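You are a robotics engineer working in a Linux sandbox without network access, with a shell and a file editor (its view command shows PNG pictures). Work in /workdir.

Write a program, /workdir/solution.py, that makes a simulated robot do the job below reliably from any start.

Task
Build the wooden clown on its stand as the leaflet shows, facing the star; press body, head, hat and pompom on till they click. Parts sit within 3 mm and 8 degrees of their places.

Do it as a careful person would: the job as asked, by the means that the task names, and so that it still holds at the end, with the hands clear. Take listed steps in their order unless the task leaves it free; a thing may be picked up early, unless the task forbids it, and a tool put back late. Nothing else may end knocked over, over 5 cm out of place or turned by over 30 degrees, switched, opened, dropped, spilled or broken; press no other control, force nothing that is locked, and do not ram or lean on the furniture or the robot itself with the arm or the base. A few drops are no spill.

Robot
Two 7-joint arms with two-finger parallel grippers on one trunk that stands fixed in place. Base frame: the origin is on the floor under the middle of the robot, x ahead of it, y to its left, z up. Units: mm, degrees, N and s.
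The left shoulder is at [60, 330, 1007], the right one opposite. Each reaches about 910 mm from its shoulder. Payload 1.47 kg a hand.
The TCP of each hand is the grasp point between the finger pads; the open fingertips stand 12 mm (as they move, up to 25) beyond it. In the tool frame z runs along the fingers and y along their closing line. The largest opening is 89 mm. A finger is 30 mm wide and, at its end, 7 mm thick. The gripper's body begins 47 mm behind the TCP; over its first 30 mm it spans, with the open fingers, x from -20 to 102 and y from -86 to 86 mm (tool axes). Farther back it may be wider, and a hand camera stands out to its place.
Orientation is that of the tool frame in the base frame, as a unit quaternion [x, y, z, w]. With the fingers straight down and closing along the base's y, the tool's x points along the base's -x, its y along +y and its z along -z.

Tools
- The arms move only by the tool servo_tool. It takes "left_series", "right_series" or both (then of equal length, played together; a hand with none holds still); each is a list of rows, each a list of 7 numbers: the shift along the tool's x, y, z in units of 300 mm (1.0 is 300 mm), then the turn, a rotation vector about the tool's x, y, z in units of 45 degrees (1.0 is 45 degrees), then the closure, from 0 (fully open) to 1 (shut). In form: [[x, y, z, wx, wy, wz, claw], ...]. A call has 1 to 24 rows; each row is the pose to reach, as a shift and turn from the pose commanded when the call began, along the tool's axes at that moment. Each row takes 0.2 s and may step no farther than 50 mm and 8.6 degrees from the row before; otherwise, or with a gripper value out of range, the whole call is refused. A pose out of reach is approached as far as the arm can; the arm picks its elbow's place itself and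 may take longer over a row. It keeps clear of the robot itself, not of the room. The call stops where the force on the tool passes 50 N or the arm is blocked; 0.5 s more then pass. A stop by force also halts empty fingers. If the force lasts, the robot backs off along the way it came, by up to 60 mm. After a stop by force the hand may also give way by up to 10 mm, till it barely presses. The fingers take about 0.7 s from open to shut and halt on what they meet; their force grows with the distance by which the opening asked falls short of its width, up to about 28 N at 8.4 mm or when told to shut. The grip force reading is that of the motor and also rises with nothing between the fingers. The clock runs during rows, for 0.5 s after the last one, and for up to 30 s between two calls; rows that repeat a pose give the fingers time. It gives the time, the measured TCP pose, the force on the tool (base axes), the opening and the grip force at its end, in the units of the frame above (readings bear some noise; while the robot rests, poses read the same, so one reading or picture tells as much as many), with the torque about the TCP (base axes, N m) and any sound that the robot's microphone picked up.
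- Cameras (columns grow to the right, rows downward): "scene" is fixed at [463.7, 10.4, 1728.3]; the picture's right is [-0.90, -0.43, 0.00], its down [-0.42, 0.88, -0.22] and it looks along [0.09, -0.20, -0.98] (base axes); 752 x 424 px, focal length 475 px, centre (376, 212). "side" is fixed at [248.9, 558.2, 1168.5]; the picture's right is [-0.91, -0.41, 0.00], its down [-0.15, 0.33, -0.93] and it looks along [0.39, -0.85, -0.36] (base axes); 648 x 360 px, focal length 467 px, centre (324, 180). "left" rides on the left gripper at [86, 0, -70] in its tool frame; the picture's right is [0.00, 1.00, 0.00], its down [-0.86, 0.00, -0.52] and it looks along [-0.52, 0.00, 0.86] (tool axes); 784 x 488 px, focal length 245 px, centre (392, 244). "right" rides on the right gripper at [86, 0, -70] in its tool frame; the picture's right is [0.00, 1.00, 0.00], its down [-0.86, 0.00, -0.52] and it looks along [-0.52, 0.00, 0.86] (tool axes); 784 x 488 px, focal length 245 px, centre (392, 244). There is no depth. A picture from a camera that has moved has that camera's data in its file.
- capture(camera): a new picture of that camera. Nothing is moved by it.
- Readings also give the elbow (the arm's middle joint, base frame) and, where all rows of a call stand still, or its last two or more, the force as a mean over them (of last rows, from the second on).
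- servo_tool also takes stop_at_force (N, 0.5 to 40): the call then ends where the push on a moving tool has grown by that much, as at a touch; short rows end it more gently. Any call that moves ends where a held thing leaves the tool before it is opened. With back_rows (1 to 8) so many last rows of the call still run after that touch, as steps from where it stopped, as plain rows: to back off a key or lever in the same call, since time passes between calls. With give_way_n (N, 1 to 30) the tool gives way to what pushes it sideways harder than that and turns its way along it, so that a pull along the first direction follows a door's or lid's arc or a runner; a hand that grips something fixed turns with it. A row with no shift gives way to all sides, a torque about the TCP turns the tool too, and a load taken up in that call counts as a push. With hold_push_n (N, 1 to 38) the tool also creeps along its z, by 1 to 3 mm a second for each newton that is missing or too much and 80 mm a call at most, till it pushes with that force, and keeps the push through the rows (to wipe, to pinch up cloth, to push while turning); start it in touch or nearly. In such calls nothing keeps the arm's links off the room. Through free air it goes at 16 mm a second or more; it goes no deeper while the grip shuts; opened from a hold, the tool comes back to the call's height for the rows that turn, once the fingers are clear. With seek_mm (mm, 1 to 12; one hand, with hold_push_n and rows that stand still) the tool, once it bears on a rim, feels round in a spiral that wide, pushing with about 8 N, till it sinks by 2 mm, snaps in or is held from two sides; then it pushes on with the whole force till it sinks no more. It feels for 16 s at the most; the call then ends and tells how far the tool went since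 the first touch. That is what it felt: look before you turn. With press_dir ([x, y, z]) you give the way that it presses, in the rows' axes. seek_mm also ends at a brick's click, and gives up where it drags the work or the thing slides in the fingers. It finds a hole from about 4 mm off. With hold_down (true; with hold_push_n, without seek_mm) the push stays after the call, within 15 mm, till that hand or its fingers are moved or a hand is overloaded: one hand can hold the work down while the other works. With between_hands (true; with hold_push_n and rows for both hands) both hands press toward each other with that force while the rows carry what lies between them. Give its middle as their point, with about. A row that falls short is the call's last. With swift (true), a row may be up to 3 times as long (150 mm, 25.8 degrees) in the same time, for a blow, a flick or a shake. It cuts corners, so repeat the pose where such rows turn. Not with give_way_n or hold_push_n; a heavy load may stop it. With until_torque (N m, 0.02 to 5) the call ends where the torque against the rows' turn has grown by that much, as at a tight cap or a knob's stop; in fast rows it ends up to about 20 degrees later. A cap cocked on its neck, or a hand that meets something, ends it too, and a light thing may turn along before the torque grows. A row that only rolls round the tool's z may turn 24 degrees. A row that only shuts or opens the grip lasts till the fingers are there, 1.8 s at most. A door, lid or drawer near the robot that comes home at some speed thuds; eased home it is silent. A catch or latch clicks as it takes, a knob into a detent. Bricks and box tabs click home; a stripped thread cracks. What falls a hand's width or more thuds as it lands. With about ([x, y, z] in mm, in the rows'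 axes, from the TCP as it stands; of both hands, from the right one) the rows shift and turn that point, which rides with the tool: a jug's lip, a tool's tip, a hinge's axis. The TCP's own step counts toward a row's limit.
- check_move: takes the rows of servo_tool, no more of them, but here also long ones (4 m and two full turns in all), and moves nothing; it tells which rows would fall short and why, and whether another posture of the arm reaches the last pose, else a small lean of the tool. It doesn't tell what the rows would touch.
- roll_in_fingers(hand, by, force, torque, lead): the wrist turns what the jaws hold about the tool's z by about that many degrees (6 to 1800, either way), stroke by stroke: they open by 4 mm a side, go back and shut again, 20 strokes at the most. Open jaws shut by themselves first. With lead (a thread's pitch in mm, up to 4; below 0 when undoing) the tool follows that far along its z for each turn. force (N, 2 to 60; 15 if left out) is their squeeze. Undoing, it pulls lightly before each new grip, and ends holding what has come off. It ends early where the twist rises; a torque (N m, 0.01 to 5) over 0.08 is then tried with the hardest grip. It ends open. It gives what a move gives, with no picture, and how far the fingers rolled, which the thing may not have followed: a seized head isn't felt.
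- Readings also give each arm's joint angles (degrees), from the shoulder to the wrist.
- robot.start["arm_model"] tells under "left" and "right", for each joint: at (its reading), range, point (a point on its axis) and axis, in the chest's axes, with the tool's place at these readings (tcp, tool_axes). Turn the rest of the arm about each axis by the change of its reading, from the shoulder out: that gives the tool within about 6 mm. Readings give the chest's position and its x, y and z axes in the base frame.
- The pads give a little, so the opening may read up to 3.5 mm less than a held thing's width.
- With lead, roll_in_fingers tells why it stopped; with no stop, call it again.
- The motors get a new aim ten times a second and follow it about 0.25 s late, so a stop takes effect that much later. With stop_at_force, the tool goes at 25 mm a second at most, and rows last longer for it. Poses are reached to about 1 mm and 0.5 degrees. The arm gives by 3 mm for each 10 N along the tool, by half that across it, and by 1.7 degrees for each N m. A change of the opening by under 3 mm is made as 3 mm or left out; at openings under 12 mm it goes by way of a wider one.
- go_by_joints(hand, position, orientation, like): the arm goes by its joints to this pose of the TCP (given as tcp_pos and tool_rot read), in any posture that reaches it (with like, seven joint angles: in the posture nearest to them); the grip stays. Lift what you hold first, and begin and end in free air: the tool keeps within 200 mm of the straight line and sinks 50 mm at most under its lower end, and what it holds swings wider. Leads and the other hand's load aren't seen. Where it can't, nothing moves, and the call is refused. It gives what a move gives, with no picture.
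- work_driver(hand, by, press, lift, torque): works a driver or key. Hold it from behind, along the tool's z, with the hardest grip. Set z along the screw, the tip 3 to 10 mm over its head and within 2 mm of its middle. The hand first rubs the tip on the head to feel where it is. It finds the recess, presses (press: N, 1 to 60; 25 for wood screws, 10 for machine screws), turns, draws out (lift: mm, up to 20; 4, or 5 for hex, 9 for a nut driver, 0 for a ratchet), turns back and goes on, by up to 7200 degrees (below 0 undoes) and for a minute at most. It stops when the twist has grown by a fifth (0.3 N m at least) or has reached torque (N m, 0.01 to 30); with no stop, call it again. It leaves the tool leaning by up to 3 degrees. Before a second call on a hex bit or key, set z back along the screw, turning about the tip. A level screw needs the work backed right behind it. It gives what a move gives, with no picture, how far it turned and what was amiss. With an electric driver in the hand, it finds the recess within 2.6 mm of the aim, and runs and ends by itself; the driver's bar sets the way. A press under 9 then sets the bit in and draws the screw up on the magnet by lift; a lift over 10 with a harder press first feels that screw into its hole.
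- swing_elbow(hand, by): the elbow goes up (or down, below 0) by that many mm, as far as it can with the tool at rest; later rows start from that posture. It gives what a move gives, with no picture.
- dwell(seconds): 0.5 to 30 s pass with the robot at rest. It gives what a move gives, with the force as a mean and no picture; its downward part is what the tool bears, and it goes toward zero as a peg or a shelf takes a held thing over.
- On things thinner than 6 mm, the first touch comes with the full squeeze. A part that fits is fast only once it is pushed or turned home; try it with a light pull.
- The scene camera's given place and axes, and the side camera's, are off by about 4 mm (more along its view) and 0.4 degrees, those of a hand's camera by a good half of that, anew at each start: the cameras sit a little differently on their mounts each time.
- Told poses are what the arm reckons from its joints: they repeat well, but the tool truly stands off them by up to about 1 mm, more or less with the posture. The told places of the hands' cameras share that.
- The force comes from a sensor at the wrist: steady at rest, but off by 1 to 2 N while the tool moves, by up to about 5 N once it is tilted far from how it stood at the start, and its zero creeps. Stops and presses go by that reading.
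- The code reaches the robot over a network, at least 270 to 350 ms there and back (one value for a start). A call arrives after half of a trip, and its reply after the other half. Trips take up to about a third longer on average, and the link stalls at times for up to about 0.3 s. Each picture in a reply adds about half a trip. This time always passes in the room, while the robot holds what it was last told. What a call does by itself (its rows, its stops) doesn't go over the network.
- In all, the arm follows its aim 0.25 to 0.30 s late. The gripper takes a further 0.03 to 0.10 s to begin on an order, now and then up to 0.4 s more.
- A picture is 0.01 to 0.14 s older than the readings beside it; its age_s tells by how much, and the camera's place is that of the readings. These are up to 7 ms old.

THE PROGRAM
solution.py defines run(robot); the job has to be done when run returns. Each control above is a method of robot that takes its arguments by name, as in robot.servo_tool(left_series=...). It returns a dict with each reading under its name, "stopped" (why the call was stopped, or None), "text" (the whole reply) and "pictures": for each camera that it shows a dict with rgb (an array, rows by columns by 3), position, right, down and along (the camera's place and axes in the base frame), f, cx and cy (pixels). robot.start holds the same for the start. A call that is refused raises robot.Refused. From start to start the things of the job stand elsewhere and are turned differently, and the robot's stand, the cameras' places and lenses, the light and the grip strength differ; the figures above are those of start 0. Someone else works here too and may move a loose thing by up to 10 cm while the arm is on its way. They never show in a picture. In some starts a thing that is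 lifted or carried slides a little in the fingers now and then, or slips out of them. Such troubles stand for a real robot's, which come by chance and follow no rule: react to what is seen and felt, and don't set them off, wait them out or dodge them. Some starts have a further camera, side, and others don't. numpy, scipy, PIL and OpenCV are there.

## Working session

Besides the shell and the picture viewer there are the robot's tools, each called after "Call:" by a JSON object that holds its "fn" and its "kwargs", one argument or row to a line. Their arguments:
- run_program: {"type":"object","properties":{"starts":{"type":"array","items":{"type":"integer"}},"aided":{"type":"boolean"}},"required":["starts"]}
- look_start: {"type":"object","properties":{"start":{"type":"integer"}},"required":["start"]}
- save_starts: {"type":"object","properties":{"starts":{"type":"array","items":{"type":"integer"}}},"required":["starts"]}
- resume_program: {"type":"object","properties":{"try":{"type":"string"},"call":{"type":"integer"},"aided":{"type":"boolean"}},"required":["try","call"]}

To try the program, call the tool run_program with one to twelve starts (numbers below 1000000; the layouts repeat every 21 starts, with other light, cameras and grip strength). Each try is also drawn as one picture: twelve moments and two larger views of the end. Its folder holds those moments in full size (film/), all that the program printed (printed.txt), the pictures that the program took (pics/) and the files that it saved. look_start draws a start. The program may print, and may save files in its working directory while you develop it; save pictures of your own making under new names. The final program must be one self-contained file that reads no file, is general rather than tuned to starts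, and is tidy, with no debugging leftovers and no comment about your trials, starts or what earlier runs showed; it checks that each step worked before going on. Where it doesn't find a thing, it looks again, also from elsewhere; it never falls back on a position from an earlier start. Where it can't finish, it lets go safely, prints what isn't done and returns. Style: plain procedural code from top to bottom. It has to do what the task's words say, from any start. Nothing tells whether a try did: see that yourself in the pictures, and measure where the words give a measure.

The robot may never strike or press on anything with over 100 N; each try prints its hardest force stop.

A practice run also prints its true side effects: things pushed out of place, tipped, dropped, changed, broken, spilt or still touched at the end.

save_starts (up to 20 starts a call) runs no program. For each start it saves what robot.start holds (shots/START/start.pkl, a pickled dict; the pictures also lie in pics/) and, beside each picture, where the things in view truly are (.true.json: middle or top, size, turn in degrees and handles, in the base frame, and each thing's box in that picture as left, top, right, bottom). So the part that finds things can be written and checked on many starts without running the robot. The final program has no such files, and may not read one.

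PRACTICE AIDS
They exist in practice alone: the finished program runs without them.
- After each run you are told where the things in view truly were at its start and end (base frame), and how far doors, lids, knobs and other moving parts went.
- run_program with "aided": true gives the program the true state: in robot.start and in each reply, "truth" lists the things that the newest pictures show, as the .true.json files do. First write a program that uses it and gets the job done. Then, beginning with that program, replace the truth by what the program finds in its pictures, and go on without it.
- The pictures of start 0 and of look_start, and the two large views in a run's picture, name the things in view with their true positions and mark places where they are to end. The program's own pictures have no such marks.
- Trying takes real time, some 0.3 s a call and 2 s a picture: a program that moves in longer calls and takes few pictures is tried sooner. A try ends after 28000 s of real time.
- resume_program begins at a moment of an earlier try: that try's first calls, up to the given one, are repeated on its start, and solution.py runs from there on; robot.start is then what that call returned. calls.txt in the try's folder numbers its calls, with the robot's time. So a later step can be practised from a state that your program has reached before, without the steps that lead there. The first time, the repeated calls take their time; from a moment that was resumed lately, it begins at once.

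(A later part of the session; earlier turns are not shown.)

```bash
cd /workdir && cat src/g_hands.py
```

```text
# ---------------------------------------------------------------- keeping track of things

STAND_LEEWAY = (np.eye(3), (2, 2, 0.3), (0.05, 0.05, 2))
CARRIER_LEEWAY = (np.eye(3), (1.5, 1.5, 1), (0.7, 0.7, 2))
PLACED_LEEWAY = (np.eye(3), (1, 1, 1.5), (2, 2, 8))
TOP_LEEWAY = (np.eye(3), (2, 2, 1), (4, 4, 3))
TOP = ('head', 'hair', 'hat', 'pompom')                         # these lean together on the neck
MARKED = (*SPINS, 'pompom')                                     # only small marks show how these lie
PLAIN = ('stand', 'shoe', 'body', 'head', 'arm', 'balloon')     # these show a sharp outline from all sides


def the(kind):
    return next(thing for thing in THINGS if thing['kind'] == kind)


def placed_things():
    return [thing for thing in THINGS if 'seat' in thing]


def is_missing(thing):
    """Whether the last fit showed that a thing is not where it was thought to be."""
    least = 0.55 if thing['kind'] == 'stand' else 0.42 if thing['kind'] in PLAIN else 0.3
    return thing['shown'] >= 25 and thing['support'] < least


def misfit(kind, pose, place):
    """How far a part is off a place: sideways, upward, tilted, and turned about the upright."""
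    off = invert(place) @ pose
    if kind in TWO_SIDED and off[2, 2] < 0:
        off = off @ flip(kind)
    return length(off[:2, 3]), off[2, 3], angle_between(off[:3, 2], UP), 0.0 if kind in ROUND else heading(off[:3, 0])


def aligned(kind, place, pose):
    """A place, turned as a round part already is."""
    if kind not in ROUND:
        return place
    place = place @ flip(kind) if kind in TWO_SIDED and pose[2, 2] < 0 else place
    return place @ frame(rotation=turn('Z', to_vector(place[:3, :3].T @ pose[:3, :3])[2]))


def place_of(kind, seat):
    """Where a seat is now: on what carries it, and turned as the stand has it."""
    carrier = the(STEPS[kind]['carrier'])
    if carrier['kind'] in SLABS:
        return carrier['pose'] @ seat
    return frame((carrier['pose'] @ invert(carrier['seat']) @ seat)[:3, 3], (the('stand')['pose'] @ seat)[:3, :3])


def views_of(spot, slopes, things=()):
    """Close pictures of a spot from several sides, each at its own angle from straight down."""
    pictures = []
    for hand in sorted(HANDS, key=lambda hand: length(spot - ARMS[hand]['pivots'][0])):
        if ARMS[hand]['load'] is None and len(pictures) < len(slopes):
            park(OTHER[hand])
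            for i, slope in list(enumerate(slopes))[len(pictures):]:
                azimuth = heading(spot - ARMS[hand]['pivots'][0]) + (-45, 45, 0)[i % 3]
                try:
                    pictures.append(watch(hand, spot, aim(azimuth, slope)[:, 2], things, pictures))
                except NoWay:
                    break
    return pictures


def clown_so_far():
    """The stand with all that is on it as one thing, and the things besides."""
    stand = the('stand')
    on_it = [thing for thing in known_things() if 'seat' in thing]
    return joined('clown', [stand] + on_it, MODELS['stand']['middle']), known_things(stand, *on_it)


def is_there(thing, pictures):
    """Fits a thing to new pictures, if it is about where it was; tells whether it is.

    As the stand is often hidden, it is judged with all that is on it.
    """
    axes, shifts, turns = leeway_at_rest(thing)
    leeway = (axes, np.minimum(shifts, (4, 4, 0.4)), np.minimum(turns, (1.5, 1.5, 6)))
    finds = [(dict(thing), known_things(thing))] + ([clown_so_far()] if thing['kind'] == 'stand' else [])
    for find, around in finds:
        fit(pictures, [find], [leeway], around, anchor=pictures[0]['hand'])
    log('still there?', thing['kind'], 'support %.2f of %d moved' % (find['support'], find['shown']), centre_of(finds[0][0]) - centre_of(thing), to_vector(finds[0][0]['pose'][:3, :3] @ thing['pose'][:3, :3].T), truth_error(finds[0][0]))  # DEV
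    if is_missing(find) or length(centre_of(find) - centre_of(thing)) > 8:
        return False
    former, thing['pose'] = thing['pose'], finds[0][0]['pose']
    if thing['kind'] == 'stand':
        move_stand(former)
    return True


def check_presence(thing, picture):
    if not is_there(thing, [picture]):
        thing.update(lost='seat' not in thing, looked=False)
        raise Setback('the %s is not where it was' % thing['kind'])


def move_stand(former, but=()):
    """Carries the placed parts along with the stand."""
    for thing in placed_things():
        if all(thing is not other for other in but):
            thing['pose'] = the('stand')['pose'] @ invert(former) @ thing['pose']


def follow_leaflet(part):
    """Notes that a leaflet has been pushed back, if a loose part is seen to reach beyond its face."""
    points, (ys, ends) = points_of([part]), ROOM['leaflet']
    beyond = points[:, 0] - np.interp(points[:, 1], ys, ends) - 0.3 * (points[:, 2] - ROOM['top'])
    ROOM['leaflet'] = ys, ends + max(0, beyond.max()) * (np.abs(ys - centre_of(part)[1]) < 100)
    if beyond.max() > 0: log('leaflet back by %.1f' % beyond.max())  # DEV


def inspect(part):
    """Looks closely at how a loose part lies."""
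    kind = part['kind']
    slopes = (62, 62, 62) if kind == 'shoe' else (55, 55, 10)[:2 + (kind in MARKED)]
    pictures = views_of(centre_of(part), slopes, [part])
    part['looked'] = True
    if pictures:
        around = known_things(part)
        rival = look_for(pictures, kind, around, centre_of(part), 25, anywhere=True)
        best = refine(pictures, dict(part), around)
        if rival and rival['score'] > best['score'] + 0.05 * (kind not in LYING):
            best = rival
        if kind in LYING:
            best = best_spin(pictures, best, around, MODELS[kind]['rests'])
        if kind == 'pompom':
            best['pose'] = set_on_table(kind, np.eye(3), centre_of(best), anywhere=True)
            turn_to_tufts(pictures, refine(pictures, best, around), around, 0.5 if part.get('fallen') else 1.0)
            refine(pictures, best, around)
        best = settle(pictures, best, around)
        part.update(pose=best['pose'], score=best['score'], lost=best['score'] < SURE[kind] - 0.3)
        if best['score'] > SURE[kind]:
            follow_leaflet(part)
        log('inspected', kind, 'score %.2f' % best['score'], truth_error(part))  # DEV


def search(thing, pictures, near, reach):
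    """Looks for a lost thing in some pictures, and closer at doubtful finds; tells whether it is found."""
    kind, around = thing['kind'], known_things(thing)
    for _ in range(3):
        finds = []
        for anywhere in (False, True):
            finds += filter(None, [look_for(pictures, kind, around, near, reach, anywhere, 10)])
            if finds and finds[0]['score'] > SURE[kind] and not thing.get('fallen'):
                break
        find = max(finds, key=lambda find: find['score'] + 0.05 * (find['pose'][2, 2] > 0.999), default=None)
        if find is None or find['score'] < SURE[kind] - 0.55:
            break
        around.append(dict(find))
        if find['score'] < SURE[kind]:
            THINGS.append(find)
            try:
                inspect(find)
            finally:
                THINGS.pop()
        if find['score'] > SURE[kind] - 0.2:
            log('found again', kind, centre_of(find), 'score %.2f' % find['score'], truth_error(find))  # DEV
            thing.update(pose=find['pose'], score=find['score'], lost=False, looked=find.get('looked', False))
            if 'seat' in thing and misfit(kind, thing['pose'], place_of(kind, thing['seat']))[0] > 4:
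                del thing['seat']
            return True
    return False


def search_stand(stand, pictures, near, reach):
    """Looks for the stand with all that is on it, or else for its plate alone; tells whether it is found."""
    former, around = stand['pose'], clown_so_far()[1]
    for kind in ('clown', 'stand'):
        find = look_for(pictures, kind, around, near, reach, seeds=8)
        if find and find['score'] > SURE[kind] - 0.3:
            stand.update(pose=find['pose'], lost=False)
            log('found again stand as', kind, centre_of(find), 'score %.2f' % find['score'], truth_error(stand))  # DEV
            move_stand(former)
            return True
    return False


def lid_over(thing):
    """Points that cover wherever a lost thing may be by now, but leave the hands a way out; and their middle."""
    if thing['pose'] is None:
        return np.zeros((0, 3)), np.zeros(3)
    tall = points_of([thing] + placed_things() * (thing['kind'] == 'stand'))[:, 2].max()
    middle = np.r_[centre_of(thing)[:2], ROOM['top'] + 45 if thing.get('fallen') else tall]
    lid = middle + np.mgrid[-130:131:13, -130:131:13, 0:1].reshape(3, -1).T
    for arm in ARMS.values():
        lid = lid[distance_to(hand_pieces(arm['opening']), apply(invert(arm['pose']), lid)) > 30]
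    return lid[length(lid - middle) < 135], middle


def find_again(thing):
    """Looks for a lost thing from above: first near where it was, then all over the table."""
    clutter, stand, (lid, middle) = ROOM['clutter'], the('stand'), lid_over(thing)
    for reach in (190, np.inf)[thing['pose'] is None:]:
        ROOM['clutter'] = np.r_[clutter, lid]
        try:
            if np.isinf(reach):
                empty_hands()
            pictures = sweep(25) if np.isinf(reach) else views_of(middle + 30 * UP, (25, 25, 10))
        finally:
            ROOM['clutter'] = clutter
        if pictures and not stand.get('lost') and not is_there(stand, pictures):
            stand['lost'] = not search_stand(stand, pictures, centre_of(stand), 190)
        if (search_stand if thing is stand else search)(thing, pictures, middle, reach):
            gaps = distance_to(MODELS[thing['kind']]['core'], apply(invert(thing['pose']), clutter))
            ROOM['clutter'] = clutter[gaps > 12]
            return
    thing.update(lost='seat' not in thing, searches=thing.get('searches', 0) + 1)
    raise Setback('the %s is nowhere to be seen' % thing['kind'])


def hold_leeway(hand, slide=1.0, twist=1.0):
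    """How far a held part may be off, in units of a snug hold.  It slides down the pads, along the first axis."""
    across = ARMS[hand]['pose'][:3, 1]
    down = unit(across * across[2] - UP + 0.01 * ARMS[hand]['pose'][:3, 2])
    return (np.stack([down, across, np.cross(down, across)], 1), (1.1 * slide, 0.5, 0.7 + 0.4 * twist),
            (0.5 + 0.7 * twist, 1.2 * twist, 0.5 + 0.7 * twist))


def slid_pose(hand, pictures):
    """Of the poses to which a held part may have slid, the one that best agrees with the pictures."""
    arm, count = ARMS[hand], 400
    grips, pads = arm['grip'][None], frame((fingertip(arm['opening']) - 6) * UP)
    for scale in (1, 0.6, 0.3, 0.15):
        steps = RNG.normal(0, scale, (count, 6)) * (4, 0.3, 4, 4, 18, 4)
        grips = pads @ frame(steps[:, :3], from_vector(steps[:, 3:])) @ invert(pads) @ np.resize(grips, (count, 4, 4))
        grips = grips[np.argsort(-likeness(pictures, arm['load']['kind'], arm['pose'] @ grips))[:10]]
    return arm['pose'] @ grips[0]


def measure_hold(hand, pictures, steady=False):
    """Finds how a part sits in a hand, and tells whether it has slid much.

    Only a clear slide counts in a single picture, or if the hold is steady: just seen from all sides.
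    """
    arm = ARMS[hand]
    part, around = arm['load'], known_things(arm['load'])
    kind, settled = part['kind'], arm['pose'] @ arm['settled']
    best = snug = dict(part, pose=settled, steady=steady)
    refine(pictures, snug, around, (4, 3, 2, 2), hand, hold_leeway(hand))
    margin = (0.03 if kind in PLAIN else 0.08) * (1 + (len(pictures) == 1)) + 0.08 * steady
    rivals = [(shifted(settled, 4 * hold_leeway(hand)[0][:, 0]), 1), (part['pose'], 6)]
    if kind == 'pompom':
        turned = dict(snug)
        if turn_to_tufts(pictures, turned, around, 0.8):
            best, rivals = refine(pictures, turned, around, (4, 3, 2, 2), hand, hold_leeway(hand, 2, 6)), []
    elif snug['support'] < 0.7:
        rivals.append((slid_pose(hand, pictures), 6))
    for pose, twist in rivals:
        rival = dict(part, pose=pose, steady=steady)
        refine(pictures, rival, around, (8, 6, 4, 3, 2), hand, hold_leeway(hand, 3, twist))
        log('  rival score %.2f support %.2f against %.2f %.2f' % (rival['score'], rival['support'], best['score'], best['support']), truth_error(rival))  # DEV
        if rival['support'] > max(best['support'] + margin, 0.5) and rival['score'] > best['score']:
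            best = rival
    tilt, spin = misfit(kind, best['pose'], part['pose'])[2:]
    slid = length(centre_of(best) - centre_of(part)) > 4 or max(tilt, abs(spin)) > 11
    change = invert(arm['pose']) @ best['pose'] @ invert(arm['grip'])  # DEV
    log('hold', kind, len(pictures), 'support %.2f of %d score %.2f' % (best['support'], best['shown'], best['score']), 'shift', (centre_of(best) - centre_of(part)) @ arm['pose'][:3, :3], 'turn', to_vector(change[:3, :3]), truth_error(best), 'LOOSE' * (best is not snug), 'SLID' * int(slid), 'marked %.2f' % best.get('marked', 0) if kind in SPINS else '')  # DEV
    if is_missing(best):
        carry_loads(take_readings(LINK['robot'].dwell(seconds=1.5)))
        if abs(arm['opening'] - arm['width']) > 4 or len(pictures) > (1 if best['support'] < 0.2 else 2):
            put_away(hand)
            raise Setback('the %s is not seen in the %s hand' % (kind, hand))
    elif best is not snug or len(pictures) > 1:
        arm['grip'], part['pose'] = invert(arm['pose']) @ best['pose'], best['pose']
        if best is not snug or len(pictures) > 2 or slid:
            arm['settled'] = arm['grip']
        return slid
    return False


def check_hold(hand, pictures, steady=False):
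    if measure_hold(hand, pictures, steady):
        raise Setback('the %s has slid in the fingers' % ARMS[hand]['load']['kind'])


def measure_seat(part, seat, pictures, hand, steady=False):
    """Fits a part with the stand and with what carries it; gives its seat in the base frame, as a hand reckons.

    Stand and carrier are given little leeway if they are steady: just seen from all sides.
    """
    stand, carrier = the('stand'), the(STEPS[part['kind']]['carrier'])
    things = [part, stand] + [carrier] * (carrier is not stand)
    leeways = [hold_leeway(hand) if holder_of(part) else PLACED_LEEWAY]
    for axes, *sizes in (STAND_LEEWAY, CARRIER_LEEWAY):
        leeways.append((axes, *np.multiply(sizes, 0.15 if steady else 1)))
    formers = [thing['pose'] for thing in things]
    fit(pictures, things, leeways[:len(things)], known_things(*things), (6, 4, 3, 2, 2), hand)
    log('  fitted', ' '.join('%s %.2f/%d %s' % (t['kind'], t['support'], t['shown'], truth_error(t)) for t in things), 'spread', part.get('spread', np.zeros(6)).round(1))  # DEV
    if is_missing(carrier):
        if stand['support'] < 0.6:
            for thing, pose in zip(things, formers):
                thing['pose'] = pose
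            stand['lost'] = True
            raise Setback('the stand is not where it was')
        things.pop()['pose'] = formers[2]
< truncated lines 296-533 >
    go_to_open(hand, move['tool'], move['posture'], 0)
    check_presence(thing, snapshot(hand))
    tool = shifted(move['tool'], (centre_of(thing) - former) * [1, 1, 0])
    arrived = come_in(hand, tool)
    if arrived and move['on_top']:
        feel_to(hand, shifted(arm['pose'], -7 * UP), 3, 2)
        glide(hand, [arm['pose']] * 3 + [shifted(arm['pose'], path[-1])], 4, hold_push_n=7,
              press_dir=(-arm['pose'][2, :3]).tolist())
    elif arrived:
        for goal in shifted(tool, path + (arm['pose'][2, 3] - tool[2, 3]) * UP):
            if feel_to(hand, goal) > 3:
                break
    clear = shifted(arm['pose'], 6 * UP if move['on_top'] else -3 * unit(path[-1] - path[-2]))
    went = (arm['pose'] - tool)[:3, 3] @ unit(path[-1])
    glide(hand, [clear, backed(clear, BACK_OFF)], 10)
    return went


def shove(part, move):
    """Pushes or drags a loose part along the table."""
    pushed = max(0, make_stroke(move, part) - 8) * unit(move['path'][-1])
    part.update(pose=shifted(part['pose'], pushed), lost=True, fallen=True, misses=0, shoves=part.get('shoves', 0) + 1)


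def pick(part, move):
    hand, way = move['hand'], UP
    arm = ARMS[hand]
    take_hold(hand, part, reach_for(part, move), move['width'])
    if part['kind'] == 'balloon' and part['pose'][2, 2] > 0.9:      # its stick jams as it leans in the hole
        pivot, lean = apply(part['pose'], 7 * UP[None])[0], to_vector(swing_between(part['pose'][:3, 2], UP))
        feel_to(hand, frame(pivot, from_vector(min(4, length(lean)) * unit(lean))) @ shifted(arm['pose'], -pivot))
        way = part['pose'][:3, 2]
    if feel_to(hand, shifted(arm['pose'], LIFT * way), 12, 8) > LIFT - 15:
        let_go(hand)
        part.update(misses=part.get('misses', 0) + 1, looked=False, fallen=True)
        raise Setback('the %s is stuck' % part['kind'])
    check_hold(hand, [snapshot(hand)])


def set_down(part, move):
    hand = move['hand']
    arm = ARMS[hand]
    park(OTHER[hand])
    go_to(hand, shifted(move['place'] @ invert(arm['grip']), LIFT * UP), move['posture'])
    check_hold(hand, [snapshot(hand)])
    tool = move['place'] @ invert(arm['grip'])
    tool = shifted(tool, max(0, 1 - room_gap(apply(tool, hand_points(arm['opening']))).min()) * UP)
    glide(hand, [shifted(tool, 15 * UP)])
    feel_to(hand, shifted(tool, -UP), 4, 3)
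    let_go(hand)
    doubtful = abs(move['place'][2, 2]) < 0.999 or part['kind'] == 'pompom'
    part.update(pose=move['place'], looked=False, fallen=doubtful, misses=0)
    check_presence(part, snapshot(hand))


def rate_hand_overs(part, move, places):
    """What it costs to pass a part over at each of some poses, and the postures of both arms.

    It is best done low over a free stretch of table, and on the way to the stand.
    """
    taker, giver, obstacles = move['hand'], OTHER[move['hand']], obstacles_besides(part)
    holds = {giver: (invert(ARMS[giver]['grip']), ARMS[giver]['width']), taker: (move['grip'], move['width'])}
    spots, flat = centre_of(dict(part, pose=places)), obstacles[thin_out(obstacles * [1, 1, 0], 12), :2]
    carried = length(spots - centre_of(part)) + length(spots - centre_of(the('stand')))
    costs = exposure(spots) * (6 + carried / 40) + np.maximum(0, 60 - KDTree(flat).query(spots[:, :2])[0]) / 30
    live, postures = np.arange(len(places)), {hand: np.zeros((len(places), 7)) for hand in HANDS}
    for hand in HANDS:
        tools, width = places[live] @ holds[hand][0], holds[hand][1]
        cost, postures[hand][live] = rate(hand, tools, np.full(len(live), width), obstacles, 0, alone=True)
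        room = room_gap(apply(tools, hand_points(width + 22)[::10])).min(1, initial=30)
        costs[live] += cost + np.where((hand_gap(tools, width, obstacles, 30) > 25) & (room > 15), 0, np.inf)
        live = live[np.isfinite(costs[live])]
    if len(live):
        gaps = arm_gaps('right', postures['right'][live], obstacles, postures['left'][live])
        costs[live] += np.where(gaps > 15, np.maximum(0, 30 - gaps) / 10, np.inf)
    return costs, postures


def meeting_postures(part, move, count=1500):
    """The postures in which both hands best hold a part at once: picked by chance, then bettered."""
    giver, middle = OTHER[move['hand']], frame(MODELS[part['kind']]['middle'])
    across = unit(invert(ARMS[giver]['grip'])[:3, 2] - move['grip'][:3, 2]) * (1 if giver == 'right' else -1)
    axes = (from_vector(RNG.normal(0, 22, (count, 3)) * [1, 0, 1]) @ turn('Y', RNG.uniform(0, 360, count))
            @ Rotation.align_vectors([0, 1, 0], across)[0].as_matrix())
    spots = RNG.uniform((ROOM['front'] + 50, -300, 60), (700, 150, 230), (count, 3)) + ROOM['top'] * UP
    for _ in range(3):
        costs, postures = rate_hand_overs(part, move, frame(spots, axes) @ invert(middle))
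        if not np.isfinite(costs.min()):
            raise Setback('the hands find no place to meet')
        DEV['meet'] = (spots[np.isfinite(costs)], costs[np.isfinite(costs)]); log('meeting', spots[costs.argmin()], 'cost %.1f' % costs.min(), np.isfinite(costs).sum())  # DEV
        best = np.resize(np.argsort(costs)[:min(12, np.isfinite(costs).sum())], 400)
        steps = RNG.normal(0, 1, (len(best), 6)) * (20, 25, 15, 7, 7, 7) * (np.arange(len(best)) >= 12)[:, None]
        spots, axes = spots[best] + steps[:, :3], from_vector(steps[:, 3:]) @ axes[best]
    return {hand: postures[hand][costs.argmin()] for hand in HANDS}


def pass_over(part, move):
    taker, giver = move['hand'], OTHER[move['hand']]
    postures = meeting_postures(part, move)
    park(taker)
    travel(giver, postures[giver])
    fingers = hand_points(ARMS[giver]['width'] + PLAY)
    tool = part['pose'] @ move['grip']
    go_to_open(taker, tool, postures[taker], roomy_opening(tool, move['width'], apply(ARMS[giver]['pose'], fingers)))
    pictures = [snapshot(hand) for hand in HANDS]
    check_hold(giver, pictures)
    tool = part['pose'] @ move['grip']
    if hand_gap(tool[None], ARMS[taker]['opening'], apply(ARMS[giver]['pose'], fingers))[0] < 0:
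        raise Setback('the fingers are in the way of each other')
    seen = dict(part)
    fit(pictures, [seen], [(np.eye(3), (3, 3, 3), (1, 1, 1))], known_things(part), (3, 2, 2), taker)
    ARMS[giver]['load'], part['pose'] = None, seen['pose']
    try:
        take_hold(taker, part, seen['pose'] @ move['grip'], move['width'])
    except Setback:
        ARMS[giver]['load'] = part
        raise
    let_go(giver)
    check_hold(taker, [snapshot(hand) for hand in HANDS])


def side_views(hand, part, spot, coming):
    """Pictures of a held part and the peg at a spot, taken from two sides by the free hand."""
    pictures, carrier = [], the(STEPS[part['kind']]['carrier'])
    for side in (-35, 35):
        ideal = aim(heading(spot - ARMS[hand]['pivots'][0]) + side, 70)[:, 2]
        try:
            pictures.append(watch(hand, spot + 5 * UP, ideal, [part, carrier], pictures, coming))
        except NoWay:
            break
    return pictures


def line_up(hand, part, seat, pictures):
    """Brings a held part just over its peg, looking again after each correction; gives the tool's pose at the seat."""
    arm, kind = ARMS[hand], part['kind']
    sides = len(pictures)
    for look in range(4):
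        pictures, steady = pictures + [snapshot(hand)], look > 0 and sides > 1
        check_hold(hand, pictures, steady)
        tool = aligned(kind, measure_seat(part, seat, pictures, hand, steady), part['pose']) @ invert(arm['grip'])
        above = shifted(tool, (STEPS[kind]['entry'] + 4) * UP)
        shift, swing = (above - arm['pose'])[:3, 3], length(to_vector(above[:3, :3] @ arm['pose'][:3, :3].T))
        log('  line up: shift', shift, 'swing %.1f' % swing)  # DEV
        glide(hand, [shifted(above, 4 * UP)] * int(length(shift[:2]) > 2 or swing > 5) + [above], 10)
        if length((arm['pose'] - above)[:2, 3]) > 0.3:
            glide(hand, [above])
        if length(shift) < 2 and swing < 4:
            break
        pictures = [snapshot(OTHER[hand])] if sides else []
    return tool


def find_entry(hand, kind, tool, drop):
    """Feels whether a held part enters; the balloon's blunt stick taps round its hole.  Gives the tool's pose."""
    entry = STEPS[kind]['entry']
    for tap in range(10 if kind == 'balloon' else 1):
        probe = shifted(tool, 0.55 * np.sqrt(tap) * turn('Z', 137.5 * tap)[:, 0])
        if tap:
            glide(hand, [shifted(ARMS[hand]['pose'], 3 * UP), shifted(probe, (entry + 3) * UP)])
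        if feel_to(hand, shifted(probe, max(drop, entry - 7) * UP), 4, 1.5) < 4.5:
            log('  entered at tap', tap)  # DEV
            feel_to(hand, shifted(probe, drop * UP), 6, 4)
            break
    return probe


def lower_onto(hand, part, seat, tool, drop, steady):
    """Slides a held part down its peg, to a height of drop over its seat, and makes sure that it is on."""
    arm, kind = ARMS[hand], part['kind']
    entry, clicks = STEPS[kind]['entry'], LINK['clicks']
    stray = RNG.normal(0, min(0.4 * part.get('peg misses', 0), 1), 3) * [1, 1, 0]
    tool = find_entry(hand, kind, shifted(tool, stray), drop)
    for _ in range(3):
        pictures = [snapshot(each) for each in HANDS]
        measure_hold(hand, pictures)
        place = measure_seat(part, seat, pictures, hand, steady)
        side, height, tilt, spin = misfit(kind, part['pose'], place)
        log('descended', kind, 'side %.1f height %.1f of %.0f tilt %.1f spin %.1f' % (side, height, drop, tilt, spin), 'hand', (arm['pose'] - tool)[:3, 3], 'F', arm['force'])  # DEV
        if LINK['clicks'] == clicks and (side > 3.5 or height > entry - 2.5 or tilt > 25):
            break
        middle, upright = centre_of(part) if kind in ROUND else part['pose'][:3, 3], aligned(kind, place, part['pose'])
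        swing = upright[:3, :3] @ part['pose'][:3, :3].T if tilt > 4 else turn('Z', -spin)
        goal = frame(middle, swing) @ shifted(arm['pose'], -middle)
        if tilt > 4 or abs(spin) > 1.5:
            feel_to(hand, goal)
        down = height < drop + 3 + 1.5 * (kind in CLICKING) or LINK['clicks'] > clicks
        if down or feel_to(hand, shifted(goal, (drop - height) * UP), 8, 3) < 2:
            return
    else:
        if kind != 'shoe' or height < 25:
            return
    glide(hand, [shifted(arm['pose'], (tool[2, 3] + entry + HOVER - arm['pose'][2, 3]) * UP)], 6)
    part.update({'peg misses': part.get('peg misses', 0) + 1, 'fallen': True})
    ROOM['jostled'] = part['peg misses'] % 2 == 0
    raise Setback('the %s missed its peg' % kind)


def mount(part, move):
    hand, stand, kind = move['hand'], the('stand'), part['kind']
    arm, entry, clicks = ARMS[hand], STEPS[kind]['entry'], LINK['clicks']
    seat = min(free_seats(kind), key=lambda seat: misfit(kind, move['place'], place_of(kind, seat))[0])
    drop = max(0, misfit(kind, move['place'], place_of(kind, seat))[1])
    tool = move['place'] @ invert(arm['grip'])
    coming = inverse(hand, np.array([tool, backed(tool, BACK_OFF)]), move['posture'], 14)[0]
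    park(OTHER[hand])
    try:
        go_to(hand, shifted(tool, (entry - drop + HOVER) * UP), move['posture'])
        check_presence(stand, snapshot(hand))
        pictures = side_views(OTHER[hand], part, place_of(kind, seat)[:3, 3] + entry * UP, coming)
        lower_onto(hand, part, seat, line_up(hand, part, seat, pictures), drop, len(pictures) > 1)
        if DEV.get('peg press'): clicks += 1  # DEV
        if kind in CLICKING and LINK['clicks'] == clicks:
            press(hand)
        let_go(hand)
    finally:
        side, height = misfit(kind, part['pose'], place_of(kind, seat))[:2]
        if not holder_of(part) and side < 8 and height < entry + HOVER + 5:       # let go, or slipped out over its peg
            part.update(seat=seat, pose=place_of(kind, seat), clicked=LINK['clicks'] > clicks, lost=False,
                        fault='is not checked')
    judge_seat(part, [snapshot(hand), snapshot(OTHER[hand])])


def straighten(part, place):
    """Takes a placed part again, and turns it and pushes it to where it belongs."""
    kind = part['kind']
    move = plan_touch(part, *grips_for(part), aligned(kind, place, part['pose']))
    hand, clicks, tool = move['hand'], LINK['clicks'], reach_for(part, move)
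    arm, reckoned = ARMS[hand], shifted(place, (part['pose'] - move['place'])[:3, 3] * [1, 1, 0])
    take_hold(hand, part, tool, move['width'])
    goal, height = aligned(kind, reckoned, part['pose']) @ invert(arm['grip']), misfit(kind, part['pose'], place)[1]
    feel_to(hand, shifted(goal, height * UP), 8, 2)
    for _ in range(5 if kind == 'hat' else 1):
        feel_to(hand, shifted(goal, min(height, 0) * UP), 8, 2)
        if length((goal - arm['pose'])[:2, 3]) < 0.45:
            break
    if kind in CLICKING and not part['clicked'] and LINK['clicks'] == clicks:
        press(hand)
    let_go(hand)
    part.update(pose=place, clicked=part['clicked'] or LINK['clicks'] > clicks)


def swivel(shoe, place):
    """Turns a placed shoe by its toe, whatever it carries by now.  Only the last stroke counts as a correction."""
    move = plan_swivel(shoe, place)
    make_stroke(move, the('stand'))
    shoe.update(pose=move['place'], corrections=shoe['corrections'] - (not move['whole']))


def press_home(part, place):
    """Presses on the top of a placed part with the fingertips, which hold its peg between them."""
    move = plan_touch(part, *pressing_grips(part['kind']), part['pose'])
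    hand, clicks = move['hand'], LINK['clicks']
    ARMS[hand]['width'] = move['width']
    if come_in(hand, reach_for(part, move)):
        set_opening(hand, 0)
        press(hand)
    let_go(hand)
    part.update(pose=place, clicked=LINK['clicks'] > clicks, misses=part.get('misses', 0) + 1)


def put_right(part):
    """Takes a closer look at a placed part that seems faulty, and mends what this shows."""
    kind = part['kind']
    slopes = (68, 55, 20) if kind != 'pompom' else (60, 45, 20)
    pictures = views_of(centre_of(part), slopes[:2 + (kind in MARKED)], [part])
    place = judge_seat(part, pictures) if pictures else part['pose']
    fault, (_, height, _, spin) = part['fault'], misfit(kind, part['pose'], place)
    if fault:
        part['corrections'] = part.get('corrections', 0) + 1
    if fault in ('has not clicked', 'sits askew', 'leans'):
        empty_hands()
    if fault == 'is off its peg' and part['corrections'] > 2 * part['clicked']:
        part.update(lost=True, fallen=True)
    elif fault == 'has not clicked':
        press_home(part, place)
    elif fault == 'sits askew' and kind == 'body' and abs(spin) > 90 and not part['clicked']:
        del part['seat']        # back to front on two pegs: it has to come off again
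    elif fault == 'sits askew' and kind == 'shoe' and height < 2.5:
        swivel(part, place)
    elif fault == 'sits askew':
        straighten(part, place)
    elif fault == 'leans':
        straighten(the('hat'), the('stand')['pose'] @ the('hat')['seat'])
```

```bash
cd /workdir && cat src/h_job.py; tail -60 runs/042_start182/calls.txt | cut -c1-260 | head -5; wc -l runs/042_start182/calls.txt runs/042_start184/calls.txt; ls runs/042_start182 runs/042_start184; du -sh runs; cat drops.py
```

```text
# ---------------------------------------------------------------- the job

ACTIONS = {'pick': pick, 'pass': pass_over, 'set down': set_down, 'mount': mount, 'shove': shove}


def free_seats(kind):
    taken = [thing['seat'][0, 3] for thing in placed_things() if thing['kind'] == kind]
    return [seat for seat in seats_of(kind) if seat[0, 3] not in taken]


def unfinished(kind):
    """The parts of a kind that are still to be worked on, the most pressing first."""
    parts = [thing for thing in THINGS if thing['kind'] == kind
             and ('seat' not in thing or thing['fault'] and thing.get('corrections', 0) + thing.get('searches', 0) < 5)]
    return sorted(parts, key=lambda part: (not holder_of(part), 'seat' not in part, part.get('setbacks', 0) // 3,
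                                           not part.get('fallen'), not part.get('lost')))


def needs_a_look(part):
    doubtful = part['kind'] in MARKED or part.get('fallen') or part['score'] < SURE[part['kind']]
    return doubtful and not part.get('looked') and not holder_of(part)


def carry_out(part, moves):
    for move in moves:
        DEV['tag'] = part['kind'] + ' ' + move['action']; log('==', DEV['tag'], move['hand'], 'tilt %.0f' % angle_between((move.get('place', np.eye(4)) @ move.get('grip', move.get('tool')))[:3, 2], -UP), 'width', move.get('width'))  # DEV
        ACTIONS[move['action']](part, move)
    for arm in ARMS.values():
        arm['barred'] = []


def set_aside(part):
    """Takes a part of a later step out of the way, if it lies where the growing clown would hem it in."""
    empty_hands()
    stand = the('stand')
    if stand.get('lost') or part.get('lost') or length((centre_of(part) - centre_of(stand))[:2]) > 150:
        return
    moves = plan_aside(part)
    if moves and needs_a_look(part):
        inspect(part)
        return set_aside(part)
    carry_out(part, moves)


def move_balloon(part):
    """Plants the balloon in another hole of its rack, if that lets a hand get at a part; tells whether it does."""
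    balloon, step = the('balloon'), STEPS['balloon']
    former, costs = balloon['pose'], {}
    if (balloon is part or balloon.get('lost') or 'seat' in balloon or balloon.get('moves', 0) > 2 or former[2, 2] < 0.9
            or length(centre_of(balloon) - centre_of(part)) > 220 or the('rack').get('lost')):
        return False
    for along in RACK_HOLES:
        balloon['pose'] = the('rack')['pose'] @ frame((along, 0, 2.4))
        if length(balloon['pose'][:3, 3] - former[:3, 3]) > 30:
            costs[along] = pick_cost(part) + pick_cost(balloon)
    balloon['pose'] = former
    if not np.isfinite(min(costs.values())):
        return False
    log('move balloon', costs)  # DEV
    STEPS['balloon'] = dict(seats=((min(costs, key=costs.get), 0, 2.4, 0),), entry=13.6, carrier='rack')
    try:
        work(['balloon'])
    finally:
        STEPS['balloon'] = step
        balloon.pop('seat', None)
        balloon.update(moves=balloon.get('moves', 0) + 1, corrections=0, misses=0, tries=0)
        part['misses'] = 0
    return True


def check_clown():
    """Looks the clown over for parts that have been turned or knocked off since they were placed."""
    DEV['tag'] = 'check'  # DEV
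    middle = 97 if 'seat' in the('body') else 40
    for kinds, height, slopes in ((('pompom',), 180, (65, 65)),
                                  (('shoe', 'arm', 'head', 'balloon'), middle, (70, 70, 45))):
        parts = [part for part in placed_things() if part['kind'] in kinds]
        pictures = views_of(the('stand')['pose'][:3, 3] + height * UP, slopes, parts) if parts else []
        for part in parts if pictures else []:
            part['corrections'] = 1
            judge_seat(part, pictures)


def advance(part):
    """Does the next thing that a part needs."""
    for thing in THINGS:
        if thing.get('lost') and (thing['pose'] is not None or thing is part or thing['kind'] == 'stand'):
            return find_again(thing)
    if ROOM.pop('jostled', False):
        return check_clown()
    if 'seat' in part:
        return put_right(part)
    empty_hands(but=part)
    if needs_a_look(part):
        return inspect(part)
    hand = holder_of(part)
    failures = part.get('setbacks', 0) - ARMS[hand]['since'] if hand else 0
    seats = [place_of(part['kind'], seat) for seat in free_seats(part['kind'])]
    moves = plan_moves(part, seats, failures > 2) if (failures < 6 if hand else part.get('misses', 0) < 4) else []
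    if not moves and hand:
        return put_away(hand)
    if not moves and not part.get('looked'):
        return inspect(part)
    if not moves:
        moves = plan_shove(part, obstacles_besides(part))
        if not (moves and moves[0]['frees'] and part.get('shoves', 0) < 2) and move_balloon(part):
            return
    if not moves:
        raise Setback('no hand gets at the %s' % part['kind'])
    carry_out(part, moves)


def attempt(action, *arguments):
    """Does something and tells whether it worked.  What went wrong is printed."""
    try:
        action(*arguments)
    except (Setback, LINK['robot'].Refused, LookupError, ValueError) as setback:
        log('SETBACK', setback)  # DEV
        DEV['setbacks'] = DEV.get('setbacks', 0) + 1  # DEV
        if not isinstance(setback, Setback): import traceback; log('EXCEPTION', traceback.format_exc())  # DEV
        print(setback)
        return False
    return True


def insist(action, *arguments):
    """Attempts something till it works, three times at most; tells whether it did."""
    return any(attempt(action, *arguments) for _ in range(3))


def work(kinds):
    """Works on the earliest part of some steps that needs it; tells whether they all come to sit as they should."""
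    while True:
        due = [part for kind in kinds for part in unfinished(kind)]
        if not due:
            return True
        if DEV.get('setbacks', 0) > 26 or LINK['time'] > 6000: return False  # DEV
        due[0]['tries'] = due[0].get('tries', 0) + 1
        if due[0]['tries'] > 40 or any(thing.get('lost') and thing.get('searches', 0) > 2 for thing in THINGS):
            return False
        if not attempt(advance, due[0]):
            due[0]['setbacks'] = due[0].get('setbacks', 0) + 1


def review(kinds):
    """Checks the clown and mends it, till nothing more has to be mended; tells whether the work can go on."""
    for _ in range(3):
        insist(check_clown)
        corrections = sum(part.get('corrections', 0) for part in THINGS)
        if not work(kinds):
            return False
        if corrections == sum(part.get('corrections', 0) for part in THINGS):
            break
    return True


def build():
    """Follows the leaflet step by step, with a review before the body covers the shoes and another at the end."""
    kinds = list(STEPS)
    for done, kind in enumerate(kinds, 1):
        for part in [thing for thing in THINGS if thing['kind'] in kinds[done:-1]]:
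            attempt(set_aside, part)
        if not work(kinds[:done]) or kind in ('bead', 'balloon') and not review(kinds[:done]):
            return


def run(robot):
    LINK['robot'] = robot
    build_models()
    build_colour_table()
    load_arms(robot.start)
    if insist(survey, robot.start):
        attempt(build)
    for hand in HANDS:
        insist(put_away, hand)
        insist(park, hand)
    left = [thing for thing in THINGS if thing['kind'] in STEPS and ('seat' not in thing or thing['fault'])]
    for part in left:
        print('not done: the %s %s' % (part['kind'], part['fault'] if 'seat' in part else 'is not mounted'))
    print('the clown is built' if THINGS and not left else 'the clown is not finished')
447 804.5 s capture
448 807.1 s go_by_joints
449 808.5 s dwell
450 808.9 s capture
451 811.5 s go_by_joints
  506 runs/042_start182/calls.txt
 1072 runs/042_start184/calls.txt
 1578 total
runs/042_start182:
calls.txt
film
film.png
pics
printed.txt
solution.py

runs/042_start184:
calls.txt
film
film.png
pics
printed.txt
solution.py
5.2G	runs
import sys,glob,pickle,re,numpy as np
K={'shoe':'clown shoe','frill':'ankle frill','bead':'striped leg bead','body':'clown body','arm':'clown arm','ruff':'neck ruff','head':'clown head','hair':'yarn hair ring','hat':'clown hat','pompom':'pompom','balloon':'wooden balloon'}
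for run in sys.argv[1:]:
  for r in sorted(glob.glob(f'runs/{run}*')):
    try: L=open(r+'/log.txt').read().split('\n')
    except OSError: continue
    for i,l in enumerate(L):
        m=re.search(r'SETBACK the (\w+) (slipped out of|is not seen in) the (\w+)',l)
        if not m: continue
        moves=[x for x in L[max(0,i-40):i] if re.search(r'\] (hop|glide) '+m[3],x)]
        mv=next((x for x in moves[::-1] if 'left the tool' in x),moves[-1] if moves else '')
        tag=next(x for x in L[i::-1] if '==' in x).split('==')[1].split('tilt')
        f=next((x for x in L[i:] if re.search('found again '+m[1]+'|SEAT '+m[1],x)),'')
        print(r[5:],l.split('|')[0][1:],m[2][:7],tag[0],re.sub(r' +',' ',' '.join(tag[1:]))[:16],'|',re.sub(r' +',' ',re.search(r'(hop|glide) \w+ (\[.*?\])',mv)[0]) if mv else '','LEFT'*('left the tool' in mv),'->',re.sub(r' +',' ',f.split('] ',1)[-1])[:42])
```

```bash
cd /workdir && ./py drops.py 03 041 | cut -c1-190; grep -n "capture\|dwell" runs/042_start182/calls.txt | sed -n '95,140p' | tr '\n' ';'; ls runs/042_start182/pics | tail -70 | tr '\n' ' '
```

```text
041_start169 499 slipped  bead mount right   30 width 25.6 | hop right [635.4 -5.1 829.9] LEFT -> found again bead [551.3 73.9 752.3] score 
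041_start170 1004 slipped  arm pass right   36 width 13.6 | glide right [ 579.7 -162.8 816.2]  -> found again arm [538.7 -91.4 747.1] score 
041_start173 242 slipped  shoe mount right   37 width 40.0 | hop right [700. -76.4 871.1] LEFT -> found again shoe [ 639.9 -183.1 747.3] sco
041_start173 356 slipped  shoe mount left   15 width 40.9 | hop left [642.9 -57.6 874.4] LEFT -> found again shoe [584.6 -71.9 747.2] score
041_start177 237 slipped  shoe mount right   0 width 40.9 | hop right [ 646.2 -298.7 817.9] LEFT -> found again shoe [ 611.2 -310.9 745.8] sco
041_start179 878 slipped  arm pass left   22 width 13.6 | hop right [ 617.9 -207.2 815.3] LEFT -> found again arm [ 653.4 -266.4 747.9] scor
291:291 525.4 s capture;292:292 526.0 s capture;294:294 528.3 s capture;295:295 528.8 s capture;300:300 537.3 s capture;301:301 537.9 s capture;304:304 542.3 s capture;305:305 542.9 s capture;309:309 555.1 s dwell;314:314 563.8 s dwell;316:316 565.9 s capture;321:321 576.6 s dwell;324:324 582.1 s dwell;326:326 586.7 s dwell;327:327 587.0 s capture;330:330 592.6 s dwell;331:331 593.0 s capture;333:333 596.7 s dwell;334:334 597.1 s capture;337:337 606.4 s dwell;338:338 606.8 s capture;341:341 613.8 s dwell;342:342 614.2 s capture;345:345 623.9 s dwell;346:346 624.3 s capture;351:351 633.7 s dwell;352:352 634.1 s capture;355:355 643.4 s dwell;357:357 647.7 s dwell;358:358 648.1 s capture;360:360 652.3 s dwell;361:361 652.6 s capture;363:363 657.0 s dwell;364:364 657.4 s capture;366:366 661.2 s dwell;367:367 661.6 s capture;369:369 665.6 s dwell;370:370 666.0 s capture;372:372 670.5 s dwell;373:373 670.9 s capture;376:376 677.7 s dwell;378:378 681.9 s dwell;379:379 682.3 s capture;381:381 687.1 s dwell;382:382 687.5 s capture;385:385 692.7 s dwell;429_left.json 429_left.png 434_left.json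 434_left.png 438_left.json 438_left.png 442_left.json 442_left.png 445_left.json 445_left.png 450_left.json 450_left.png 454_left.json 454_left.png 457_left.json 457_left.png 462_right.json 462_right.png 465_right.json 465_right.png 468_right.json 468_right.png 471_right.json 471_right.png 474_right.json 474_right.png 478_right.json 478_right.png 484_left.json 484_left.png 487_left.json 487_left.png 490_left.json 490_left.png 494_left.json 494_left.png 497_left.json 497_left.png 500_left.json 500_left.png 506_left.json 506_left.png 509_left.json 509_left.png 512_left.json 512_left.png 517_right.json 517_right.png 520_right.json 520_right.png 524_right.json 524_right.png 527_right.json 527_right.png 530_right.json 530_right.png 533_right.json 533_right.png 539_left.json 539_left.png 542_left.json 542_left.png 545_left.json 545_left.png 549_left.json 549_left.png 553_left.json 553_left.png 557_left.json 557_left.png 
```

View /workdir/runs/042_start182/film.png

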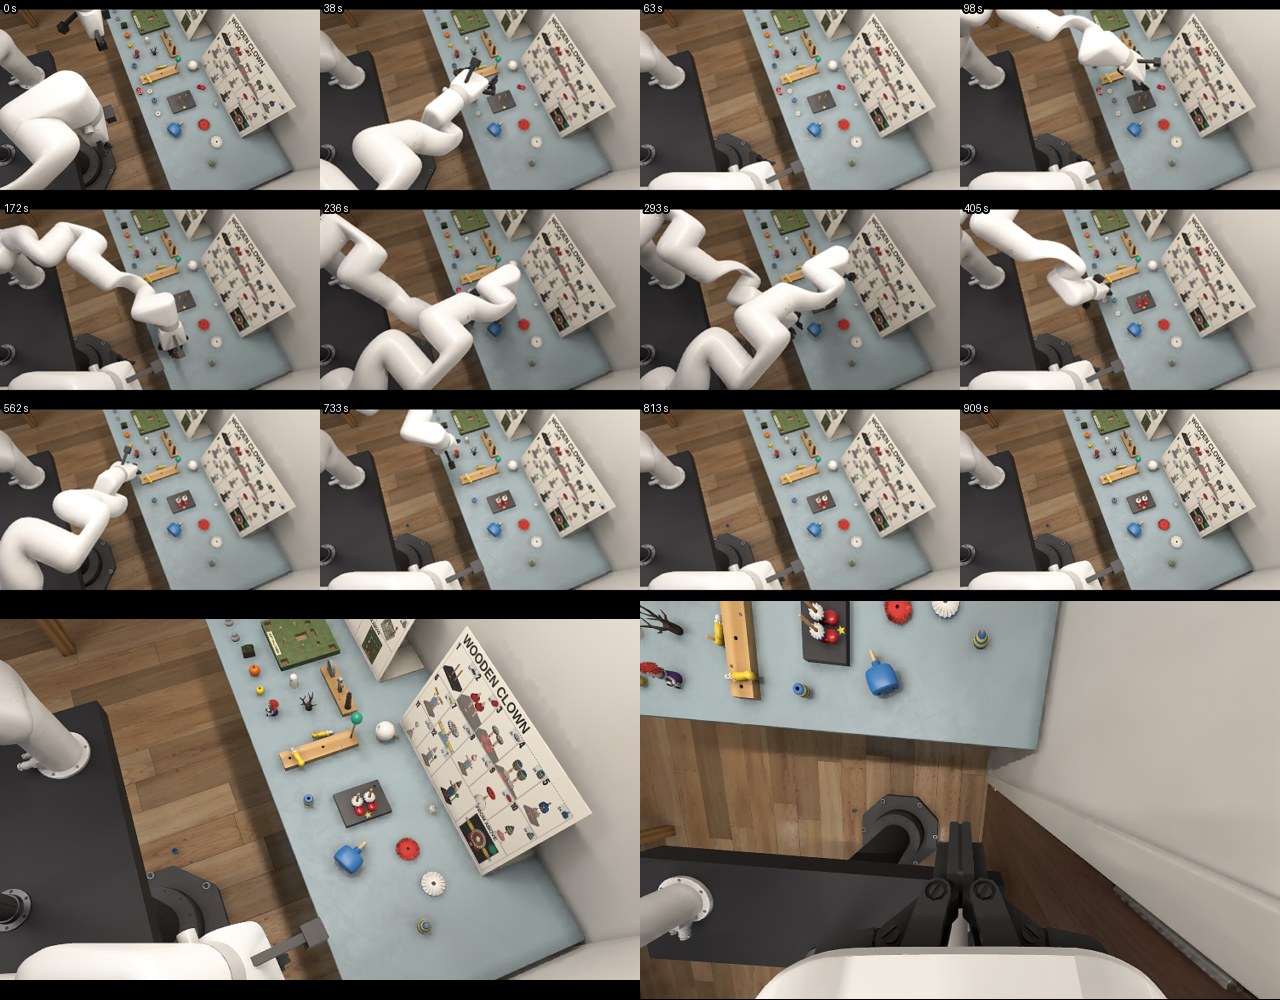

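```bash
cd /workdir && sed -n '304,328p' runs/042_start182/calls.txt; ls runs/042_start182/pics/*.png | xargs -n1 basename | sed -n '100,125p' | tr '\n' ' '; cat dev.py | head -80; cat runs/042_start182/pics/$(ls runs/042_start182/pics | grep json | sed -n 108p)
```

```text
304 542.3 s capture
305 542.9 s capture
306 548.8 s go_by_joints
307 551.8 s go_by_joints
308 553.7 s go_by_joints
309 555.1 s dwell
310 556.6 s servo_tool
311 559.0 s go_by_joints
312 560.7 s go_by_joints
313 562.4 s go_by_joints
314 563.8 s dwell
315 565.5 s servo_tool
316 565.9 s capture
317 567.2 s servo_tool
318 569.5 s servo_tool
319 571.5 s servo_tool
320 573.7 s servo_tool
321 576.6 s dwell
322 579.0 s go_by_joints
323 580.7 s go_by_joints
324 582.1 s dwell
325 585.3 s go_by_joints
326 586.7 s dwell
327 587.0 s capture
328 588.7 s go_by_joints
462_right.png 465_right.png 468_right.png 471_right.png 474_right.png 478_right.png 484_left.png 487_left.png 490_left.png 494_left.png 497_left.png 500_left.png 506_left.png 509_left.png 512_left.png 517_right.png 520_right.png 524_right.png 527_right.png 530_right.png 533_right.png 539_left.png 542_left.png 545_left.png 549_left.png 553_left.png import sys,glob,json,pickle,time,os
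for m in sorted(glob.glob('/workdir/src/*.py')): exec(compile(open(m).read(),m,'exec'))
from PIL import Image
DEV['out']=sys.stdout
np.set_printoptions(precision=2,suppress=True,linewidth=220)
KIND={'doll stand':'stand','clown shoe':'shoe','ankle frill':'frill','striped leg bead':'bead','clown body':'body','clown arm':'arm','neck ruff':'ruff','clown head':'head','yarn hair ring':'hair','clown hat':'hat','pompom':'pompom','wooden balloon':'balloon'}
build_models(); build_colour_table(); ROOM['top']=740.
def sheet(ims,cols,out='/tmp/a.png'):
    h,w=ims[0].shape[:2]
    W=np.zeros((h*((len(ims)+cols-1)//cols),w*cols,3),np.uint8)
    for k,i in enumerate(ims): W[(k//cols)*h:(k//cols+1)*h,(k%cols)*w:(k%cols+1)*w]=i
    Image.fromarray(W).save(out)
def show(pic,things,around=(),half=None,size=360,ctr=None,label=''):
    P=centre_of(things[0]) if ctr is None else ctr
    half=half or MODELS[things[0]['kind']]['radius']*1.25+3
    uv,d=project(pic,P); r=half*pic['f']/d; k=size/2/r
    A=np.array([[1/k,0,uv[0]-r-.5+.5/k],[0,1/k,uv[1]-r-.5+.5/k]])
    im=np.clip(cv2.warpAffine(pic['rgb']*[1.05,1.15,1.2],A,(size,size),flags=cv2.INTER_CUBIC|cv2.WARP_INVERSE_MAP),0,255).astype(np.uint8)
    for t in things:
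        line=outline(pic,MODELS[t['kind']]['pieces'],t['pose'],bodies_in(pic,[o for o in [*things,*around] if o is not t]))
        if line is None: continue
        off,fitn=find_edges(pic,line,2)
        for p,n,o,f in zip(line['pixels'],line['normals'],off*line['coarse'],fitn):
            a=(p-uv+r)*k; b=(p+n*o-uv+r)*k
            cv2.circle(im,(int(a[0]),int(a[1])),1,(255,0,255),-1)
            if f>0.12: cv2.line(im,(int(a[0]),int(a[1])),(int(b[0]),int(b[1])),(0,255,0),1)
    if label: cv2.putText(im,label,(3,14),0,0.45,(0,0,0),3); cv2.putText(im,label,(3,14),0,0.45,(255,255,255),1)
    return im
def classes(pic):
    pal=np.array([(90,120,140),(255,255,255),(20,20,20),(255,0,0),(0,60,255),(255,255,0),(200,130,60),(0,220,100)],float)
    P=MODELS["colours"][pic["index"]][...,:8]
    im=P@pal+(1-P.sum(2,keepdims=True))*[255,0,255]
    im[~pic['clear']]*=0.6
    return im.clip(0,255).astype(np.uint8)
def oldpic(f,h='right',corr=None,table=None):
    c=json.load(open(f.replace('.png','.json')))
    T=frame(c['position'],Rotation.from_matrix(np.array([c['right'],c['down'],c['along']]).T).as_matrix())
    hands=[]
    for k in HANDS:
        tool=T@invert(CAMERA_MOUNT) if k==h else frame(c[k+'_tcp_pos'],Rotation.from_quat(c[k+'_tool_rot']).as_matrix())
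        hands.append((hand_pieces(c[k+'_width'])[:10 if k==h else 99],tool))
    p=dict(raw=np.array(Image.open(f).convert('RGB')),pose=T if corr is None else T@corr,f=c['f'],centre=np.array([c['cx'],c['cy']],float),hand=h,hands=hands,doubt=0.4,truth=c.get('truth',[]),name=f)
    develop(p,table_colour([p]) if table is None else table)
    return p
def loadpic(f,table=None):
    s=pickle.load(open(f.replace('.png','.pkl'),'rb'))
    p=dict(raw=np.array(Image.open(f.replace('.pkl','.png')).convert('RGB')),told=s['told'],pose=s['pose'],f=s['f'],centre=s['centre'],hand=s['hand'],doubt=0.4,truth=s['truth'],name=f,state=s,
      hands=[(hand_pieces(s['arms'][h]['opening'])[:10 if h==s['hand'] else None],s['arms'][h]['pose']) for h in HANDS])
    if table is None: table=s['arms'][s['hand']]['table']
    if table is not None: develop(p,table)
    return p
def loadsurvey(run,cal=True):
    n=int(run.split('start')[-1])%21
    load_arms(pickle.load(open(f'/workdir/shots/{n%20}/start.pkl','rb')))
    ps=[loadpic(f) for f in sorted(glob.glob(f'/workdir/runs/{run}/p0*.png'))[:12]]
    ROOM.update(top=740.0, front=490.0, wall=-480.0, leaflet=([0],[845.0]), clutter=np.zeros((0, 3)))
    for h in HANDS: ARMS[h]['table']=table_colour([p for p in ps if p['hand']==h])
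    for p in ps: develop(p,ARMS[p['hand']]['table'])
    for h in HANDS: ARMS[h]['mount']=np.eye(4)
    for p in ps: p['pose']=p['told']
    if cal:
        fit(ps,[],[],reaches=(16,10,6,3,2),calibrate=True)
        measure_room(ps)
    truth={}
    for p in ps:
        for t in p['truth'] or []: truth[(t['name'],tuple(t['centre']))]=t
    return ps,[dict(t,kind=KIND[t['name']]) for t in truth.values() if t['name'] in KIND]
RUNS=['007_start2','007_start13','008_start7','008_start8','008_start10','008_start11','008_start14']
def mvec(h): return np.r_[ARMS[h]['mount'][:3,3],to_vector(ARMS[h]['mount'][:3,:3])]
def truepose(t,sign=1):
    R=turn('ZX',t['yaw'],sign*t['tilt']); k=t['kind']
    return frame(np.array(t['centre'])-R@MODELS[k]['box'],R)
def load12(run,pat):
    ps=[]
    for f in sorted(glob.glob(f'/workdir/runs/{run}_start12/{pat}.png')):
        p=oldpic(f,table=TABLE12); p['told']=p['pose']; p['pose']=p['told']@ARMS['right']['mount']
        p['truth']=[dict(t,kind=KIND[t['name']]) for t in p['truth'] if t['name'] in KIND]
        ps.append(p)
    return ps
def init12():
{"position": [726.7, 145.0, 1016.4], "right": [-0.1703, -0.9854, -0.0014], "down": [-0.9741, 0.1685, -0.1511], "along": [0.1491, -0.0243, -0.9885], "f": 245.2, "cx": 392.0, "cy": 244.0, "age_s": 0.073}
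```

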